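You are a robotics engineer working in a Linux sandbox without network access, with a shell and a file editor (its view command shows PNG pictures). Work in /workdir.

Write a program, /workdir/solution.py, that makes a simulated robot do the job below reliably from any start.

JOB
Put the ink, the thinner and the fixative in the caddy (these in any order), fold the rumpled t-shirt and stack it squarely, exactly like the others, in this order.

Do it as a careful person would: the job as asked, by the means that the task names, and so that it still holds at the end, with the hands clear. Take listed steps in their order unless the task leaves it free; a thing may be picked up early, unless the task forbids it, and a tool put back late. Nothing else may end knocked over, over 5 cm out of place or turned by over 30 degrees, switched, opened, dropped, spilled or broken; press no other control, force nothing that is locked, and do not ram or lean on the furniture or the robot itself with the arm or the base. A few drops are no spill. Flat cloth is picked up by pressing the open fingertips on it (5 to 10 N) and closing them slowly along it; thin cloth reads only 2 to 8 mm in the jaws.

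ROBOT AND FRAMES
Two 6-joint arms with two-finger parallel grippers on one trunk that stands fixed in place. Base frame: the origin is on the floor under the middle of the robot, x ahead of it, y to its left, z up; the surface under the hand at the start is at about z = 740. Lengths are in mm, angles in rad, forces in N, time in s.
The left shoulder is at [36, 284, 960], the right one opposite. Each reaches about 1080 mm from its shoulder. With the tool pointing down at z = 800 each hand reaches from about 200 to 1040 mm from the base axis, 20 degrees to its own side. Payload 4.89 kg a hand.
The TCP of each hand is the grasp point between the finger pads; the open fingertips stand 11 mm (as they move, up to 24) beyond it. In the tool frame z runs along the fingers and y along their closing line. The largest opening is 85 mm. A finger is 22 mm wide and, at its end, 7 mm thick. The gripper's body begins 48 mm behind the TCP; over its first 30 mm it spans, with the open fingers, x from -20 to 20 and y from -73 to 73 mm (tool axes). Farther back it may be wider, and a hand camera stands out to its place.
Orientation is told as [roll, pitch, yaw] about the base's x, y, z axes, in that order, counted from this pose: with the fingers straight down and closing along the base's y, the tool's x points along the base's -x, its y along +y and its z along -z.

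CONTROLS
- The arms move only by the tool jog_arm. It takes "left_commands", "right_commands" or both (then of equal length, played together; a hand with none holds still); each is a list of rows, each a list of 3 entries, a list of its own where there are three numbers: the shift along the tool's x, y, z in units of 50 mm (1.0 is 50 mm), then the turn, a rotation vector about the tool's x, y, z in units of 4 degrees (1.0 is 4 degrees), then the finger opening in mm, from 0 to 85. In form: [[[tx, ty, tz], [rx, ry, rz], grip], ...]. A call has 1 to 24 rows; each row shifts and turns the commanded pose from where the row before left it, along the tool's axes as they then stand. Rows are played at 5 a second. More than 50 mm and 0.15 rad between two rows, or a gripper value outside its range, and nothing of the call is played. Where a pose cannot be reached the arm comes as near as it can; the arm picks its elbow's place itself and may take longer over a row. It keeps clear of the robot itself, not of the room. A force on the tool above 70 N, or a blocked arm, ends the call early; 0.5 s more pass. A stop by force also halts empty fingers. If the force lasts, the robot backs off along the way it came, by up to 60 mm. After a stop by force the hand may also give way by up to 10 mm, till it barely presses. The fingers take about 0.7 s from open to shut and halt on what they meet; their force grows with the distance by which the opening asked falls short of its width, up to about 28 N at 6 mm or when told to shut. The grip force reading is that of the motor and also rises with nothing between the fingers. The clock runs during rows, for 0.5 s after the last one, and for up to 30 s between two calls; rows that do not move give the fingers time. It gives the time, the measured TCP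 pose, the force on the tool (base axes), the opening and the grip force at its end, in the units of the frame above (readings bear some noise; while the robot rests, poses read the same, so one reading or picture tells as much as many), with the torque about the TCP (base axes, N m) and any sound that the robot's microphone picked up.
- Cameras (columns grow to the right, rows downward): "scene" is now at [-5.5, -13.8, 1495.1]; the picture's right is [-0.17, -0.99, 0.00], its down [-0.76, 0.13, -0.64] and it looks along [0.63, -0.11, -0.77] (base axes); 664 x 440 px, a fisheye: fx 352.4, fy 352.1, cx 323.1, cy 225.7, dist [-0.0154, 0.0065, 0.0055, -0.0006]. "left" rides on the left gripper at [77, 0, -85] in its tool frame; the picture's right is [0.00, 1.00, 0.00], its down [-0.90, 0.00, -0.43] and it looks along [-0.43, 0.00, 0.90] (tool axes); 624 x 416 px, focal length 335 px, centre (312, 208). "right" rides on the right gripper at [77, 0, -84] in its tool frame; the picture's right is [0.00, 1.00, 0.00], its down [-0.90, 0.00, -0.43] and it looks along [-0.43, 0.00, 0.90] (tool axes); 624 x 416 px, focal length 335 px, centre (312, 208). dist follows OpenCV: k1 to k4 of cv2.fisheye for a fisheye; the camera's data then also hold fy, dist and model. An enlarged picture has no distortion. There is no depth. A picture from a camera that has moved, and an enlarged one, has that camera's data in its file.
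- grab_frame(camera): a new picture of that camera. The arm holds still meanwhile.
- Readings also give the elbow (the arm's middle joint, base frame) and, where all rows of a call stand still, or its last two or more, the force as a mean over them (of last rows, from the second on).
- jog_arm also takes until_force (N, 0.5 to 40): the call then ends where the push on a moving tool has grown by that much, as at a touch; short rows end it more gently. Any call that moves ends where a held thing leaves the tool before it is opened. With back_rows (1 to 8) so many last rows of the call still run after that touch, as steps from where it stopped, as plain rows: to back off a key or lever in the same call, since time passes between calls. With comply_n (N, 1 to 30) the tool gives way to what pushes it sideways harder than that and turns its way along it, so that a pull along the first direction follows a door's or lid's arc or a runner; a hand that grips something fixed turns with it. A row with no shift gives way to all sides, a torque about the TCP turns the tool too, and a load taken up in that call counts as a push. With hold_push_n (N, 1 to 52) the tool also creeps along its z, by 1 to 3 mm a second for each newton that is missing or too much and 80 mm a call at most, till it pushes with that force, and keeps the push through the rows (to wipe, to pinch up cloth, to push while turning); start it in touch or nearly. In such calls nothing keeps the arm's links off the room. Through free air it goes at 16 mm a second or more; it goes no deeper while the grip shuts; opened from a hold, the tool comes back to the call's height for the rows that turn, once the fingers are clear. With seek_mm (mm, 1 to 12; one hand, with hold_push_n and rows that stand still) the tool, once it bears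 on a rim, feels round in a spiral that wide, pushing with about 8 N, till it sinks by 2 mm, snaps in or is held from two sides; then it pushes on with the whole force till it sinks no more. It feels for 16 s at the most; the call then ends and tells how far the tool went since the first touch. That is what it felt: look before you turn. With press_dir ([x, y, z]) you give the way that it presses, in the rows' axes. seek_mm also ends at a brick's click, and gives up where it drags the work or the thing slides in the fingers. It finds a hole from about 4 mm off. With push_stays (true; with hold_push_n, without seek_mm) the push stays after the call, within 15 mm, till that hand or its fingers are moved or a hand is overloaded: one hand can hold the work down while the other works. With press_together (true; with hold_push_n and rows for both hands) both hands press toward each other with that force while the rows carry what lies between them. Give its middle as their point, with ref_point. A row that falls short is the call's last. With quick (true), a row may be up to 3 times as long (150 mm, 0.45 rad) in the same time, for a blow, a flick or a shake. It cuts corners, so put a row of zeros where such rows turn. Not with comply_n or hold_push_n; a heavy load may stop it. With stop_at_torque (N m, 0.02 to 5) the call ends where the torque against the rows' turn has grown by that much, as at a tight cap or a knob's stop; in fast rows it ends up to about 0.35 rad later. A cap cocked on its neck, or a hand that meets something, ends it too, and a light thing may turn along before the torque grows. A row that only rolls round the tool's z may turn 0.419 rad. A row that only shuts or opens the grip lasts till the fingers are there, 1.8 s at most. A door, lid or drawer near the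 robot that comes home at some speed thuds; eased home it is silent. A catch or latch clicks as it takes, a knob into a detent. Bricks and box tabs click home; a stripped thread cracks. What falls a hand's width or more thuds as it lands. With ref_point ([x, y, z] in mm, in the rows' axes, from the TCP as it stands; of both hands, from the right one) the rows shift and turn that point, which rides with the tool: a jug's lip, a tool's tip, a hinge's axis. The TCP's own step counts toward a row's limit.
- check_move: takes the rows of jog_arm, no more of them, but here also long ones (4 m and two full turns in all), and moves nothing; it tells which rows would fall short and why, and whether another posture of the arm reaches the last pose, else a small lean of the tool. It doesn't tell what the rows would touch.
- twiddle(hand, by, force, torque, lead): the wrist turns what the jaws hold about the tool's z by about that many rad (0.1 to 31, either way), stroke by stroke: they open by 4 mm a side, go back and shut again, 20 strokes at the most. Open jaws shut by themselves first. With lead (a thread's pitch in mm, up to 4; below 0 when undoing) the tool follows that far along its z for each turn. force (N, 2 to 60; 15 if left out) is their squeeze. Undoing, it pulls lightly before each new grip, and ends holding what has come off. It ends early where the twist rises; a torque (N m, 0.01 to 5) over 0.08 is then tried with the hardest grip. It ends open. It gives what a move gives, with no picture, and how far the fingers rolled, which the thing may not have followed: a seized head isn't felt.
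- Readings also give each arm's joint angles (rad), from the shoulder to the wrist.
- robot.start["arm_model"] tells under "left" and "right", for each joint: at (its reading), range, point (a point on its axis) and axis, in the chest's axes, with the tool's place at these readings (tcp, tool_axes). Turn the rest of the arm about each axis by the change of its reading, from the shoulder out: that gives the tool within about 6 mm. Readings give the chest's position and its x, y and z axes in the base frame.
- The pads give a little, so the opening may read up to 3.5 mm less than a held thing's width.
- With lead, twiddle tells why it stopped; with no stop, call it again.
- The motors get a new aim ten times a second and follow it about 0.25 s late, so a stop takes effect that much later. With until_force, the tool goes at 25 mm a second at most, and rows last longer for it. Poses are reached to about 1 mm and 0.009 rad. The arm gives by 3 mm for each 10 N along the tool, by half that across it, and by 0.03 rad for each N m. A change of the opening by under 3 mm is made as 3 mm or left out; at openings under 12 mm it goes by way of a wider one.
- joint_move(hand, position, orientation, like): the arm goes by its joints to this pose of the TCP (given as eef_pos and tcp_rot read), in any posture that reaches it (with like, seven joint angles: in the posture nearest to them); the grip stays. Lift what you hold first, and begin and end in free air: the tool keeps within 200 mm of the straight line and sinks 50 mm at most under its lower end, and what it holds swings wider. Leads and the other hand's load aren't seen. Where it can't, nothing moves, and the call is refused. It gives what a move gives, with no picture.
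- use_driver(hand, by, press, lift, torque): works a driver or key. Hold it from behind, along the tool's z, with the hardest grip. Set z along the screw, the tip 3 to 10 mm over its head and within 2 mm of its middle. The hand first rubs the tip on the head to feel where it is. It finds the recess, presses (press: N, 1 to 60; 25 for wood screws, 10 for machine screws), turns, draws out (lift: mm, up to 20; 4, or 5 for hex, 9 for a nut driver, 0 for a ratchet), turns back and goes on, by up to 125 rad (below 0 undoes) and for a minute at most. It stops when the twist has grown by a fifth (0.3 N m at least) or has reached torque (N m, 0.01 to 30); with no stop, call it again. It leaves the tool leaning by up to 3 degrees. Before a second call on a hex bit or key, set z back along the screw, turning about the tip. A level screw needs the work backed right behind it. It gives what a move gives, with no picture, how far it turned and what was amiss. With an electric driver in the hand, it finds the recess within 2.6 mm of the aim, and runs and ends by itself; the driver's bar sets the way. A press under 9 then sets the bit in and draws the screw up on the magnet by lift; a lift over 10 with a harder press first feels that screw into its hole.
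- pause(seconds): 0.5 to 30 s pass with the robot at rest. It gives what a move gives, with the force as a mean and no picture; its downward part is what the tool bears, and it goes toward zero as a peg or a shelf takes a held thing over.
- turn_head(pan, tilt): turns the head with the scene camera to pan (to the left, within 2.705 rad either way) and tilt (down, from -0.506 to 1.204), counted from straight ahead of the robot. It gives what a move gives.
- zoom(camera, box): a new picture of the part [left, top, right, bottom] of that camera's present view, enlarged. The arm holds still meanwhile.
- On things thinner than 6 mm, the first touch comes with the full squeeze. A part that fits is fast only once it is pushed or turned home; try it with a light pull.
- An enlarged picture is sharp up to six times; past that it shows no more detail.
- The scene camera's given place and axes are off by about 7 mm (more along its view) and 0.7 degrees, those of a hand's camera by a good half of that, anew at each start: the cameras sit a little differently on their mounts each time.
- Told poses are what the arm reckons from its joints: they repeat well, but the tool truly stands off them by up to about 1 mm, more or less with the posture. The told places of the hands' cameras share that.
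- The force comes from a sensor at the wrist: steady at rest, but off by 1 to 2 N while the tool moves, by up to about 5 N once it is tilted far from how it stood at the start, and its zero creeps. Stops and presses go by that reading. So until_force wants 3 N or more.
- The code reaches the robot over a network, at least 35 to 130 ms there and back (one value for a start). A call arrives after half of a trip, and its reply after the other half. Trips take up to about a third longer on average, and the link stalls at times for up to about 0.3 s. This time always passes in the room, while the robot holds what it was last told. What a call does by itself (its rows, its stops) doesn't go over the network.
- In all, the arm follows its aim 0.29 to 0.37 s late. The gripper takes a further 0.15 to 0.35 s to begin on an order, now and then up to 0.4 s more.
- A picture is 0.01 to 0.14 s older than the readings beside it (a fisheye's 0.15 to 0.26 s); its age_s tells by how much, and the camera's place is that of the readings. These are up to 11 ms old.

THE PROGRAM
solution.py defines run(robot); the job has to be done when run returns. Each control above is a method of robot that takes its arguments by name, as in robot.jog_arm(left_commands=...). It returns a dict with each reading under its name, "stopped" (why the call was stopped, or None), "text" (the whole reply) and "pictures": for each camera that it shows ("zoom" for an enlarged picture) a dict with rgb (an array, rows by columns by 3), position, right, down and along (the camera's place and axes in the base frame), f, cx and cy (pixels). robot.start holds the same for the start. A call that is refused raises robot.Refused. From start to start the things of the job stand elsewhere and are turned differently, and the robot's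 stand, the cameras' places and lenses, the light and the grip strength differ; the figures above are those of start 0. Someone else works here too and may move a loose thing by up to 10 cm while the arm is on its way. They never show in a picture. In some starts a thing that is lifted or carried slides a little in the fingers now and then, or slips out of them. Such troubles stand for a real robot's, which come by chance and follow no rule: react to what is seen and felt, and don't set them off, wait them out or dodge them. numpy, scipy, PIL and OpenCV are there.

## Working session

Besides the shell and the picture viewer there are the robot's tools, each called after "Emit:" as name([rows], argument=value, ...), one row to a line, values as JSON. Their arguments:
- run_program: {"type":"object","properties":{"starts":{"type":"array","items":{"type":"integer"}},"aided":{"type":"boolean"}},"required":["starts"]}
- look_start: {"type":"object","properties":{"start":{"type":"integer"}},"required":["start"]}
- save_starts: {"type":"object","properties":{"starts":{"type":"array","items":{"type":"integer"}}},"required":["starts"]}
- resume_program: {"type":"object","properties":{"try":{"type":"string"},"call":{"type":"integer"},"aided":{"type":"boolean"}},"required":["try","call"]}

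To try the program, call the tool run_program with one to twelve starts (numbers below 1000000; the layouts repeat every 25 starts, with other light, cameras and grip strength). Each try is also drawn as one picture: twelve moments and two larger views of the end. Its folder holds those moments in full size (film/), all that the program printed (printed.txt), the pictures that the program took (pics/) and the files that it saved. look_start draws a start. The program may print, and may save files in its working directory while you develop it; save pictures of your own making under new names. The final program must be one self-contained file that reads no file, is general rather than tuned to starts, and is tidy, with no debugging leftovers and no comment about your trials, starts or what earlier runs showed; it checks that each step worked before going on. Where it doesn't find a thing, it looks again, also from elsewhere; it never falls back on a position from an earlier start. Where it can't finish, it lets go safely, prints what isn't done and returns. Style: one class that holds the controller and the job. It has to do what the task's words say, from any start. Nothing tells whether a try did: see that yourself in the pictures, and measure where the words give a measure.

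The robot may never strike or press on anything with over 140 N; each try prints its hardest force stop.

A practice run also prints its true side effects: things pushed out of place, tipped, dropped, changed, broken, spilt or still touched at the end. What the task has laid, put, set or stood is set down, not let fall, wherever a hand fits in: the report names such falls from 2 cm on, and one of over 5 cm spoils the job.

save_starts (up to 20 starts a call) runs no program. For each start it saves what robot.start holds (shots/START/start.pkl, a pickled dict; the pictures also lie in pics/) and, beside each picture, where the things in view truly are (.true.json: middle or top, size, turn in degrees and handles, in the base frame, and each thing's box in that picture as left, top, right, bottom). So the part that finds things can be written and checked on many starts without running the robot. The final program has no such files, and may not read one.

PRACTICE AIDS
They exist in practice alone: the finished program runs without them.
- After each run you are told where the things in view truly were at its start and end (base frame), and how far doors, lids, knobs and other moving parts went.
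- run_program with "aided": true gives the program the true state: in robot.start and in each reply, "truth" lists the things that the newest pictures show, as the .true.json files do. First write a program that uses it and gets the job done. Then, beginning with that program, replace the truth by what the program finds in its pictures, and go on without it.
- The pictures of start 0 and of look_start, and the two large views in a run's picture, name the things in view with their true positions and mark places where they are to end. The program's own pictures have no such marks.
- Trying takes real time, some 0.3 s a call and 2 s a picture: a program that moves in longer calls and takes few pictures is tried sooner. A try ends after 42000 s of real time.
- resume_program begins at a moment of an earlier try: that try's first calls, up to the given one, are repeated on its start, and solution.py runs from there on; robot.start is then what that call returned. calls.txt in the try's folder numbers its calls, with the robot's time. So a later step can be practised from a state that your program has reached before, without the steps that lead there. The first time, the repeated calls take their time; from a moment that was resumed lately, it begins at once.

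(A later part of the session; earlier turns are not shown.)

```bash
cd /workdir && wc -l src/*.py && cat tools/build.sh && cat tools/dev.py
```

```text
  314 src/1_motion.py
  242 src/2_vision.py
  155 src/3_bottles.py
  558 src/4_shirt.py
 1269 total
cd /workdir; { cat src/1_motion.py; for f in src/2_vision.py src/3_bottles.py src/4_shirt.py; do echo; cat $f; done; [ "$1" = dev ] && cat tools/dev.py; } > solution.py
[ -n "$2" ] && sed -i "s/CLOCK_CAP, REAL_CAP, ONLY = .*/CLOCK_CAP, REAL_CAP, ONLY = $2/" solution.py
python3 -m py_compile solution.py && wc -l solution.py; rm -rf __pycache__


# ---- development wrapper (logging only)
import inspect, time, traceback, builtins
np.set_printoptions(suppress=True, precision=1, linewidth=250)
LOG = open("log.txt", "w"); T0 = time.time(); CLOCK_CAP, REAL_CAP, ONLY = 480, 4300, None
def say(*a): builtins.print(*a, file=LOG, flush=True)
def print(*a): say(*a) if a[0] == 'Setback:' else builtins.print(*a)
class Cut(BaseException): pass
SKIP = {"move", "play", "call", "run", "<module>", "fingers", "fold_and_stack", "stow_bottles", "<dictcomp>", "<genexpr>", "wrapped", "f"}
def stack():
    f = inspect.currentframe(); names = []
    while f:
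        if f.f_code.co_filename == stack.__code__.co_filename and f.f_code.co_name not in SKIP | {"stack"} - ({"stack"} if "self" in f.f_locals else set()): names.append(f.f_code.co_name)
        f = f.f_back
    names = names[::-1]
    return "/".join(n for i, n in enumerate(names) if i == 0 or names[i - 1] != n)
class Proxy:
    def __init__(s, robot): s.r, s.start, s.Refused, s.n, s.job, s.clock, s.last, s.npic = robot, robot.start, robot.Refused, 0, None, 0, None, 0
    def __getattr__(s, name):
        def call(**k):
            if s.clock > CLOCK_CAP or time.time() - T0 > REAL_CAP: raise Cut()
            s.n += 1
            try: r = getattr(s.r, name)(**k)
            except s.Refused as e: say(s.n, "REFUSED", name, e); raise
            s.clock = r.get("clock", s.clock)
            if "left_eef_pos" in r and name == "jog_arm":
                keep, s.job.state = s.job.state, r; t = ""
                for h in SIDE:
                    if h + "_commands" in k:
                        t += " | %s %s F%s w%.1f g%.0f" % (h[0], s.job.where(h)[:6].round().astype(int), np.round(r[h + "_contact_force"], 1), r[h + "_gripper_width"], r[h + "_grasp_force"])
                gap = s.job.arms_gap({h: s.job.where(h) for h in SIDE}); s.job.state = keep
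                rows = len(next(v for key, v in k.items() if key.endswith("commands")))
                say(s.n, "t=%.1f r=%d" % (s.clock, time.time() - T0), stack(), "n%d" % rows, t, "gap%d" % gap if gap < 60 else "", "STOP " + r["stopped"] if r.get("stopped") else "", "SOUND " + str(r["sound"]) if r.get("sound") else "", *[l for l in r["text"].split("\n") if "out of reach" in l])
            elif r.get("pictures"):
                s.npic += 1
                o = [o for o in r.get("truth") or [] if o["name"].startswith("painted")]
                d = {key: o[0].get(key) for key in ("own_corners", "neck", "top_z", "lies_open", "centre", "size", "yaw")} if o else None
                say(s.n, "t=%.1f" % s.clock, stack(), "PIC", s.npic, k.get("camera"), str(d).replace(".0", "") if d and d != s.last else ""); s.last = d or s.last
            return r
        return call
class Dev(Job):
    def snap(s, tag, view, centre, marks=(), half=400):
        im = np.ascontiguousarray(np.uint8(np.clip(view, 0, 255))); px = lambda p: (int((p[1] - GRID[0, 0, 1]) / CELL), int((p[0] - GRID[0, 0, 0]) / CELL))
        for P, c in marks:
            if len(P) > 3: cv2.polylines(im, [np.int32([px(p) for p in P])], True, c, 1)
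            else: [cv2.circle(im, px(p), 3, c, 1) for p in P]
        a = px(centre); h = int(half / CELL); im = cv2.copyMakeBorder(im, h, h, h, h, 0)[max(a[1], 0):a[1] + 2 * h, max(a[0], 0):a[0] + 2 * h][::-1, ::-1].copy()
        cv2.putText(im, "%d %s" % (s.robot.clock, tag), (3, 12), 0, .45, (255, 255, 0)); cv2.imwrite("v%03d_%s.png" % (s.robot.n, tag), im[:, :, ::-1])
    def find_cloth(s, pictures, z):
        ok = Job.find_cloth(s, pictures, z); s.view = s.top_view(pictures, z)[0]
        say("   cloth", ok, s.cloth_centre, s.cloth_centre is not None and ("area", len(s.cloth) * 4, "rect", s.rectangle(s.cloth)[1] * 2, "print", s.print_area))
        if s.cloth_centre is not None and pictures[0].get("model") != "fisheye": s.snap("cloth", s.view, s.cloth_centre, [(s.outline, (0, 255, 0))], 320)
        return ok
    def find_pile(s, pictures, z):
        r = Job.find_pile(s, pictures, z); say("   pile", z, r and (r[0][0], round(bearing(r[0][1]), 1), r[1] * 2, "print", np.array(local(r[0], r[2][0])), round(bearing(r[2][1]), 1)))
        if r and pictures[0].get("model") != "fisheye": s.snap("pile", s.top_view(pictures, z)[0], r[0][0], [([place(r[0], a * r[1][0], b * r[1][1]) for a, b in ((1, 1), (1, -1), (-1, -1), (-1, 1))], (0, 255, 0))], 200)
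        return r
    def grasp(s, plans, *a, **k):
        say("   plan", {h: p[:2] for h, p in plans[0][0].items()}, "->", {h: p for h, p in plans[0][-1].items()})
        s.snap("grip", s.view, s.cloth_centre, [([p[:2]], (255, 0, 0)) for p in plans[0][0].values()] + [([p[:2]], (0, 0, 255)) for p in plans[0][-1].values()], 320)
        return Job.grasp(s, plans, *a, **k)
    def best_tracks(s, options, *a):
        t, room = s.choose(options, *a); say("   room", round(room), {h: t[h][0].round() for h in t})
        if room < 3: raise RuntimeError("no room for the hands")
        return t
    def recover(s, e):
        say("!!! SETBACK", e, [f.name for f in traceback.extract_tb(e.__traceback__)]); return Job.recover(s, e)
for _name in ("fold_place", "sleeves_place", "find_hem", "flat_frame", "pull_taut", "centred", "end_corners", "measure_caddy", "find_bottles", "stack_fault", "collar_lane", "work_place"):
    def _w(name):
        def wrapped(s, *a, **k):
            r = getattr(Job, name)(s, *a, **k); say("   " + name, str(r).replace("array", "").replace("np.float64", "").replace("np.float32", "").replace(", dtype=float32", ""))
            if name == "pull_taut": s.robot.grab_frame(camera="scene")
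            return r
        return wrapped
    if hasattr(Job, _name): setattr(Dev, _name, _w(_name))
CADDIES = [[640, -65], [572, -72], [726, -193], [619, -222], [572, -100], [518, 150], [610, -57], [802, -431], [659, -94], [611, -167], [700, -126], [590, 128], [664, -178], [639, -10], [680, -58], [708, -143], [711, -240], [652, -103], [584, -51], [695, -239], [670, -234], [666, -289], [568, -85], [615, -313], [589, -155]]
VARIANTS = {}
def run(robot):
    c = [o["centre"][:2] for o in robot.start.get("truth") or [] if o["name"] == "caddy"]
    if c:
        layout = int(np.argmin(length(np.array(CADDIES) - c[0]))); globals().update(VARIANTS.get(layout, {})); say("layout", layout, VARIANTS.get(layout))
    p = Proxy(robot); j = p.job = Dev(p)
    try: getattr(j, ONLY)() if ONLY else j.run()
    except Cut: print("cut"); say("CUT")
    except Exception: say(traceback.format_exc()); print(traceback.format_exc()[-300:])
    print("end", round(p.clock), round(time.time() - T0)); LOG.close()
```

```bash
cd /workdir && cat src/1_motion.py
```

```text
"""Puts three bottles in a caddy, then folds a rumpled t-shirt and stacks it on the pile of folded ones.

Lengths are in mm, angles in degrees.
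A pose is [x, y, z, lean x, lean y, yaw, opening]: where the shut fingertips are, which way and how far the fingers
lean off the vertical, and their turn. A track is a list of poses; tracks of the two hands are played in step.
A frame is (origin, axis) on the table; a point in it is (along the axis, to the left of it).
A box is (frame, half sizes, height of its top).
"""
import itertools

import cv2
import numpy as np
from scipy import ndimage
from scipy.spatial import cKDTree
from scipy.spatial.transform import Rotation

TABLE, HOVER = 740.0, 870.0
SIDE = {"left": 1, "right": -1}
BASE = {hand: np.array([60.0, 420.0 * side]) for hand, side in SIDE.items()}
REST = {"left": np.array([430.0, 560, 1080, 0, 0, -60, 36]), "right": np.array([430.0, -450, 1080, 0, 0, 60, 36])}
DOWN = np.diag([-1.0, 1.0, -1.0])
UP = np.array([0.0, 0.0, 1.0])
FINGERTIP = 24.0

CELL = 2.0
GRID = np.stack(np.meshgrid(np.arange(100, 1400, CELL), np.arange(-750, 950, CELL), indexing="ij"), -1)
BOTTLE_HUES = {"ink": (315, 368), "thinner": (36, 66), "fixative": (216, 250)}
CADDY_HUES = (180, 213)
PANS = (-0.05, -0.4, 0.35)
NARROW, WIDE = (-150, 0), (-300, -110, 80)
BOTTLE_GRIP = TABLE + 36
TIME_LIMIT = 900.0
STACK_TOLERANCE = 25.0
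ONE_HAND_COST = 25.0
ROLL = 35.0
ORDER, MOST_HANDS = 1, 2

# Half of the flat shirt, from the collar to the hem, and the size that it is folded to.
SHIRT = np.array([(0, 55), (30, 100), (60, 145), (112, 230), (185, 195), (230, 156), (445, 156)], float)
FOLDED_LENGTH, FOLDED_HALF_WIDTH, HEM_HALF_WIDTH = 223.0, 93.0, 88.0


def way(angle):
    return np.stack([np.cos(np.radians(angle)), np.sin(np.radians(angle))], -1)


def bearing(vector):
    return np.degrees(np.arctan2(vector[..., 1], vector[..., 0]))


def length(vector):
    return np.linalg.norm(vector, axis=-1)


def unit(vector):
    return vector / max(length(vector), 1e-9)


def left_of(vector):
    return np.stack([-vector[..., 1], vector[..., 0]], -1)


def wrap(angle, period=360):
    return (angle + period / 2) % period - period / 2


def place(frame, along, across=0.0):
    return frame[0] + along * frame[1] + across * left_of(frame[1])


def local(frame, points):
    return (points - frame[0]) @ frame[1], (points - frame[0]) @ left_of(frame[1])


class Job:
    """The two-arm controller and the job. A step that fails raises RuntimeError and is taken up again by its caller."""

    def __init__(self, robot):
        self.robot = robot
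        self.state = robot.start
        self.setbacks = (RuntimeError, ValueError, robot.Refused)
        self.opening = {hand: 85.0 for hand in SIDE}
        self.boxes = {}
        self.table = self.table_depth = self.pile = None
        self.cloth = self.outline = self.cloth_tree = self.cloth_centre = None
        self.print_area = 0.0

    # ---------------------------------------------------------------- the arms

    @staticmethod
    def pose(point, z, yaw, opening, lean=(0.0, 0.0)):
        return np.array([point[0], point[1], z, lean[0], lean[1], yaw, opening], float)

    @staticmethod
    def altered(pose, z=None, opening=None):
        return np.array([*pose[:2], pose[2] if z is None else z, *pose[3:6], pose[6] if opening is None else opening])

    @staticmethod
    def axes(pose):
        """The tool's axes, as columns."""
        lean = cv2.Rodrigues(np.radians([pose[4], -pose[3], 0.0]))[0]
        return lean @ cv2.Rodrigues(np.radians([0.0, 0.0, pose[5]]))[0] @ DOWN

    def backed(self, pose):
        """The pose drawn back along its fingers, to above all things on the table."""
        fingers = self.axes(pose)[:, 2]
        return pose + np.append(fingers * max(HOVER - pose[2], 0) / fingers[2], np.zeros(4))

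    def where(self, hand):
        """The measured pose, with its yaw counted the way the wrist is wound."""
        axes = Rotation.from_euler("xyz", self.state[hand + "_tcp_rot"]).as_matrix() @ DOWN
        tip = np.array(self.state[hand + "_eef_pos"]) + FINGERTIP * axes[:, 2]
        lean = unit(axes[:2, 2]) * np.degrees(np.arccos(min(-axes[2, 2], 1.0)))
        turn = self.axes(self.pose(tip, 0, 0, 0, lean)).T @ axes
        joints = np.degrees(self.state[hand + "_joint angles"])
        wound = SIDE[hand] * (joints[6] - joints[0])
        return self.pose(tip, tip[2], wound + wrap(-bearing(turn[:2, 0]) - wound), self.opening[hand], lean)

    def posture(self, hand, pose):
        """The tool's axes, the arm's forward direction, shoulder to forearm's end, and the wrist's roll."""
        axes = self.axes(pose)
        wrist = pose[:3] - (242 + FINGERTIP) * axes[:, 2] - [*BASE[hand], 960]
        heading = bearing(wrist) + SIDE[hand] * np.degrees(np.arcsin(134 / max(length(wrist[:2]), 140)))
        ahead = np.append(way(heading), 0)
        (x, y, z), (ax, ay, _) = axes[:, 2], ahead
        link = unit(np.array([-z * ax, -z * ay, x * ax + y * ay]))
        forearm_end = wrist - 100 * link
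        roll = bearing(-(link @ axes))
        roll += 360 * np.round((pose[5] - heading - roll) / 360)
        return axes, ahead, np.array([forearm_end @ ahead, forearm_end[2]]), roll

    def fit(self, hand, pose):
        """The pose with the extra lean that the arm needs to reach it, and a yaw that the wrist can give."""
        def strain(trial):
            forward, up = self.posture(hand, trial)[2]
            span = np.hypot(max(forward, 0), up)
            return span - np.clip(span, 160, 803)

        sign = np.sign(strain(pose))
        if sign:
            lean = self.pose((0, 0), 0, 0, 0, sign * way(bearing(pose[:2] - BASE[hand]) + 8 * SIDE[hand]))
            low, high = 0.0, 66.0
            for _ in range(8):
                middle = (low + high) / 2
                low, high = (middle, high) if sign * strain(pose + middle * lean) > 0 else (low, middle)
            pose = pose + high * lean
        roll = self.posture(hand, pose)[3]
        return pose - self.pose((0, 0), 0, roll - np.clip(roll, -168, 168), 0)

    def body(self, hand, pose):
        """Balls (x, y, z, radius) that cover the arm; the first thirty are the upper arm, the last ten the fingers."""
        axes, ahead, reach, _ = self.posture(hand, pose)
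        x, y, z = axes.T
        span = np.clip(length(reach), 40, 816)
        raised = bearing(reach) + np.degrees(np.arccos((425 ** 2 + span ** 2 - 392 ** 2) / (850 * span)))
        shoulder = np.append(BASE[hand], 960)
        elbow, forearm_end = (shoulder + a * ahead + b * UP for a, b in (425 * way(raised), reach))
        inward = -SIDE[hand] * np.append(left_of(ahead), 0)
        tcp = pose[:3] - FINGERTIP * z
        wrist = tcp - 242 * z
        links = [(shoulder + 136 * inward, shoulder + 136 * inward + 0.1 * (elbow - shoulder), 86),
                 (shoulder + 138 * inward, elbow + 138 * inward, 62),
                 (elbow + 80 * inward, elbow + 155 * inward - 0.1 * (elbow - shoulder), 96),
                 (elbow, forearm_end, 62), (forearm_end, forearm_end + 144 * inward, 50),
                 (forearm_end + 134 * inward, wrist, 48),
                 (wrist - 20 * z, tcp - 100 * z, 45), (tcp - 65 * z + 40 * y, tcp - 65 * z - 40 * y, 24),
                 (tcp - 95 * z + 60 * x, tcp - 95 * z + 85 * x, 25), (tcp - 110 * z - 30 * x, tcp - 110 * z - 50 * x, 22),
                 (tcp - 50 * z, tcp + 14 * z, 16)]
        ends = np.array([[[*a, radius], [*b, radius]] for a, b, radius in links])
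        share = np.linspace(0, 1, 10)[:, None]
        return (ends[:, :1] * (1 - share) + ends[:, 1:] * share).reshape(-1, 4)

    @staticmethod
    def gap(first, second):
        return (length(first[:, None, :3] - second[:, :3]) - first[:, None, 3] - second[:, 3]).min()

    @staticmethod
    def off_box(box, points):
        """Level distance from a box; below zero inside it."""
        along, across = np.abs(local(box[0], points)) - np.reshape(box[1], (2,) + (1,) * (np.ndim(points) - 1))
        return np.hypot(np.maximum(along, 0), np.maximum(across, 0)) + np.minimum(np.maximum(along, across), 0)

    def headroom(self, body):
        """How far a hand, its fingers aside, keeps off the table and the things on it."""
        balls = body[:-10]
        room = balls[:, 2] - TABLE
        for box in self.boxes.values():
            room = np.minimum(room, np.hypot(np.maximum(self.off_box(box, balls[:, :2]), 0),
                                             np.maximum(balls[:, 2] - box[2], 0)))
        return (room - balls[:, 3]).min()

    def arms_gap(self, poses):
        return self.gap(*(self.body(hand, poses[hand]) for hand in SIDE))

    def row(self, start, goal):
        before, after = self.axes(start), self.axes(goal)
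        shift = goal[:3] - start[:3] - FINGERTIP * (after - before)[:, 2]
        return shift @ before, cv2.Rodrigues(before.T @ after)[0].ravel()

    def move(self, tracks, step=45.0, **options):
        """Leads the hands through their tracks; tells whether they got there."""
        now = {hand: self.where(hand) for hand in SIDE}
        rows, aims = {hand: [] for hand in tracks}, []
        least_gap = min(self.arms_gap(now) - 5, 0)
        for goals in zip(*tracks.values()):
            goals = {hand: self.fit(hand, goal) for hand, goal in zip(tracks, goals)}
            count, excess = 0, np.inf
            while excess > 1:
                count = max(count + 1, int(np.ceil(count * min(excess, 60))))
                if count > 150:
                    raise RuntimeError("no smooth way for the arm")
                legs = {hand: [now[hand]] + [self.fit(hand, pose) for pose in np.linspace(now[hand], goal, count + 1)[1:]]
                        for hand, goal in goals.items()}
                steps = {hand: [self.row(a, b) for a, b in zip(leg, leg[1:])] for hand, leg in legs.items()}
                excess = max(max(length(shift) / step, length(turn) / 0.14)
                             for leg in steps.values() for shift, turn in leg)
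            for index in range(count, 0, -2):
                if self.arms_gap({**now, **{hand: leg[index] for hand, leg in legs.items()}}) < least_gap:
                    raise RuntimeError("the arms would meet")
            aims += list(zip(*legs.values()))[1:]
            for hand, goal in goals.items():
                rows[hand] += [[(shift / 50).tolist(), (np.degrees(turn) / 4).tolist(), float(goal[6])]
                               for shift, turn in steps[hand]]
                now[hand] = legs[hand][-1]
        for first in range(0, len(aims), 24):
            self.play({hand: rows[hand][first:first + 24] for hand in rows}, **options)
            misses = [length(self.where(hand)[:3] - aim[:3]) for hand, aim in zip(rows, aims[:first + 24][-1])]
            if self.state["stopped"] or max(misses) > 20:
                return False
        return True

    def play(self, rows, **options):
        self.state = self.robot.jog_arm(**{hand + "_commands": rows[hand] for hand in rows}, **options)
        self.opening.update({hand: rows[hand][-1][2] for hand in rows})

    def fingers(self, hands, opening, rows=1, **options):
        self.play({hand: [[[0, 0, 0], [0, 0, 0], float(opening)]] * rows for hand in hands}, **options)

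    def width(self, hand):
        return self.state[hand + "_gripper_width"]

    def travel(self, goals):
        """Takes hands through the air to their goals, and the others to rest, by a route that keeps the arms apart."""
        now = {hand: self.where(hand) for hand in SIDE}
        low = {hand: [self.backed(pose)] for hand, pose in now.items() if pose[2] < HOVER - 15}
        if low:
            self.move(low)
            now = {hand: self.where(hand) for hand in SIDE}
        rest = {hand: self.altered(REST[hand], opening=self.opening[hand]) for hand in SIDE}
        goals = {hand: self.fit(hand, goal) for hand, goal in goals.items()}
        end = {**rest, **goals}

        def least_gap(route):
            return min(self.arms_gap({hand: self.fit(hand, a[hand] + share * (b[hand] - a[hand])) for hand in SIDE})
                       for a, b in zip([now] + route, route) for share in np.linspace(0.1, 1, 8))

        routes = [[end]] + [[{**now, hand: end[hand]}, end] for hand in SIDE]
        routes += [[{**now, first: rest[first]}, {**end, first: rest[first]}, end] for first in SIDE] + [[rest, end]]
        enough = min(40, self.arms_gap(end) - 5, self.arms_gap(now) - 5)
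        route = next((route for route in routes if least_gap(route) >= enough), None) or max(routes, key=least_gap)
        if not self.move({hand: [stage[hand] for stage in route] for hand in SIDE}):
            raise RuntimeError("an arm was stopped on its way")

    def choose(self, options, twists=(0,), mirrored=False):
        """Of several sets of tracks, each with the cameras on either side, the best one, and the room that it leaves."""
        best, best_score, best_room = None, -np.inf, None
        for tracks in options:
            choices = []
            for hand, track in tracks.items():
                unturned = self.posture(hand, self.fit(hand, self.pose(track[0], track[0][2], 0, 0, track[0][3:5])))[3]
                roll = wrap(track[0][5] + unturned, 180)
                turns = np.array([roll, roll - np.copysign(180, roll)]) - unturned - track[0][5]
                choices.append([self.rated(hand, track, turn, twist, mirrored) for turn in turns for twist in twists])
            for chosen in itertools.product(*choices):
                room = min(choice["room"] for choice in chosen)
                cost = sum(choice["cost"] for choice in chosen) + ONE_HAND_COST * (len(options[0]) - len(chosen))
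                if len(chosen) == 2 and min(room, 30) - cost > best_score:
                    room = min(room, *map(self.gap, chosen[0]["bodies"], chosen[1]["bodies"]))
                score = min(room, 30) + 5 * min(room - 8, 0) - cost
                if score > best_score:
                    best, best_score, best_room = dict(zip(tracks, (choice["track"] for choice in chosen))), score, room
            if best_score > 22:
                break
        return best, best_room

    def best_tracks(self, options, twists=(0,), mirrored=False):
        tracks, room = self.choose(options, twists, mirrored)
        if room < 3:
            raise RuntimeError("no room for the hands")
        return tracks

    def rated(self, hand, track, turn, twist, mirrored):
        """A track twisted so that both fingertips meet the table at its start, with its room and its drawbacks.

        Where the cloth is turned over on the way, the twist is mirrored with it.
        """
        turned, shares = np.array(track), np.linspace(1, -1 if mirrored else 1, len(track))
        for twist in twist + np.array(sorted(range(-90, 91, 5), key=abs)):
            turned[:, 5] = np.array(track)[:, 5] + turn + twist * shares
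            if abs(self.axes(self.fit(hand, turned[0]))[2, 1]) < 0.09:
                break
        fitted = np.array([self.fit(hand, pose) for pose in turned])
        bodies = [self.body(hand, pose) for pose in (self.backed(fitted[0]), *fitted, self.backed(fitted[-1]))]
        unwound, lean = np.abs(fitted[:, 5] - turned[:, 5]), length(fitted[0, 3:5])
        cost = unwound[0] + 0.3 * unwound.max() + 0.01 * abs(turned[0, 5] - REST[hand][5]) + 0.15 * (abs(twist) + lean)
        room = min(*map(self.headroom, bodies), 5 * (62 - length(fitted[:, 3:5]).max()))
        return {"track": list(turned), "bodies": bodies, "room": room, "cost": cost}

    def lean_needed(self, hand, points, z):
        """The lean with which a hand reaches these points at a height; large where it can't."""
        ranges = np.arange(600, 1101, 25.0)
        leans = [length(self.fit("left", self.pose(BASE["left"] + [r, 0], z, 0, 0))[3:5]) for r in ranges]
        distance = length(points - BASE[hand])
        return np.interp(distance, ranges, leans) + np.maximum(distance - 1050, 0) + np.maximum(280 - distance, 0)
```

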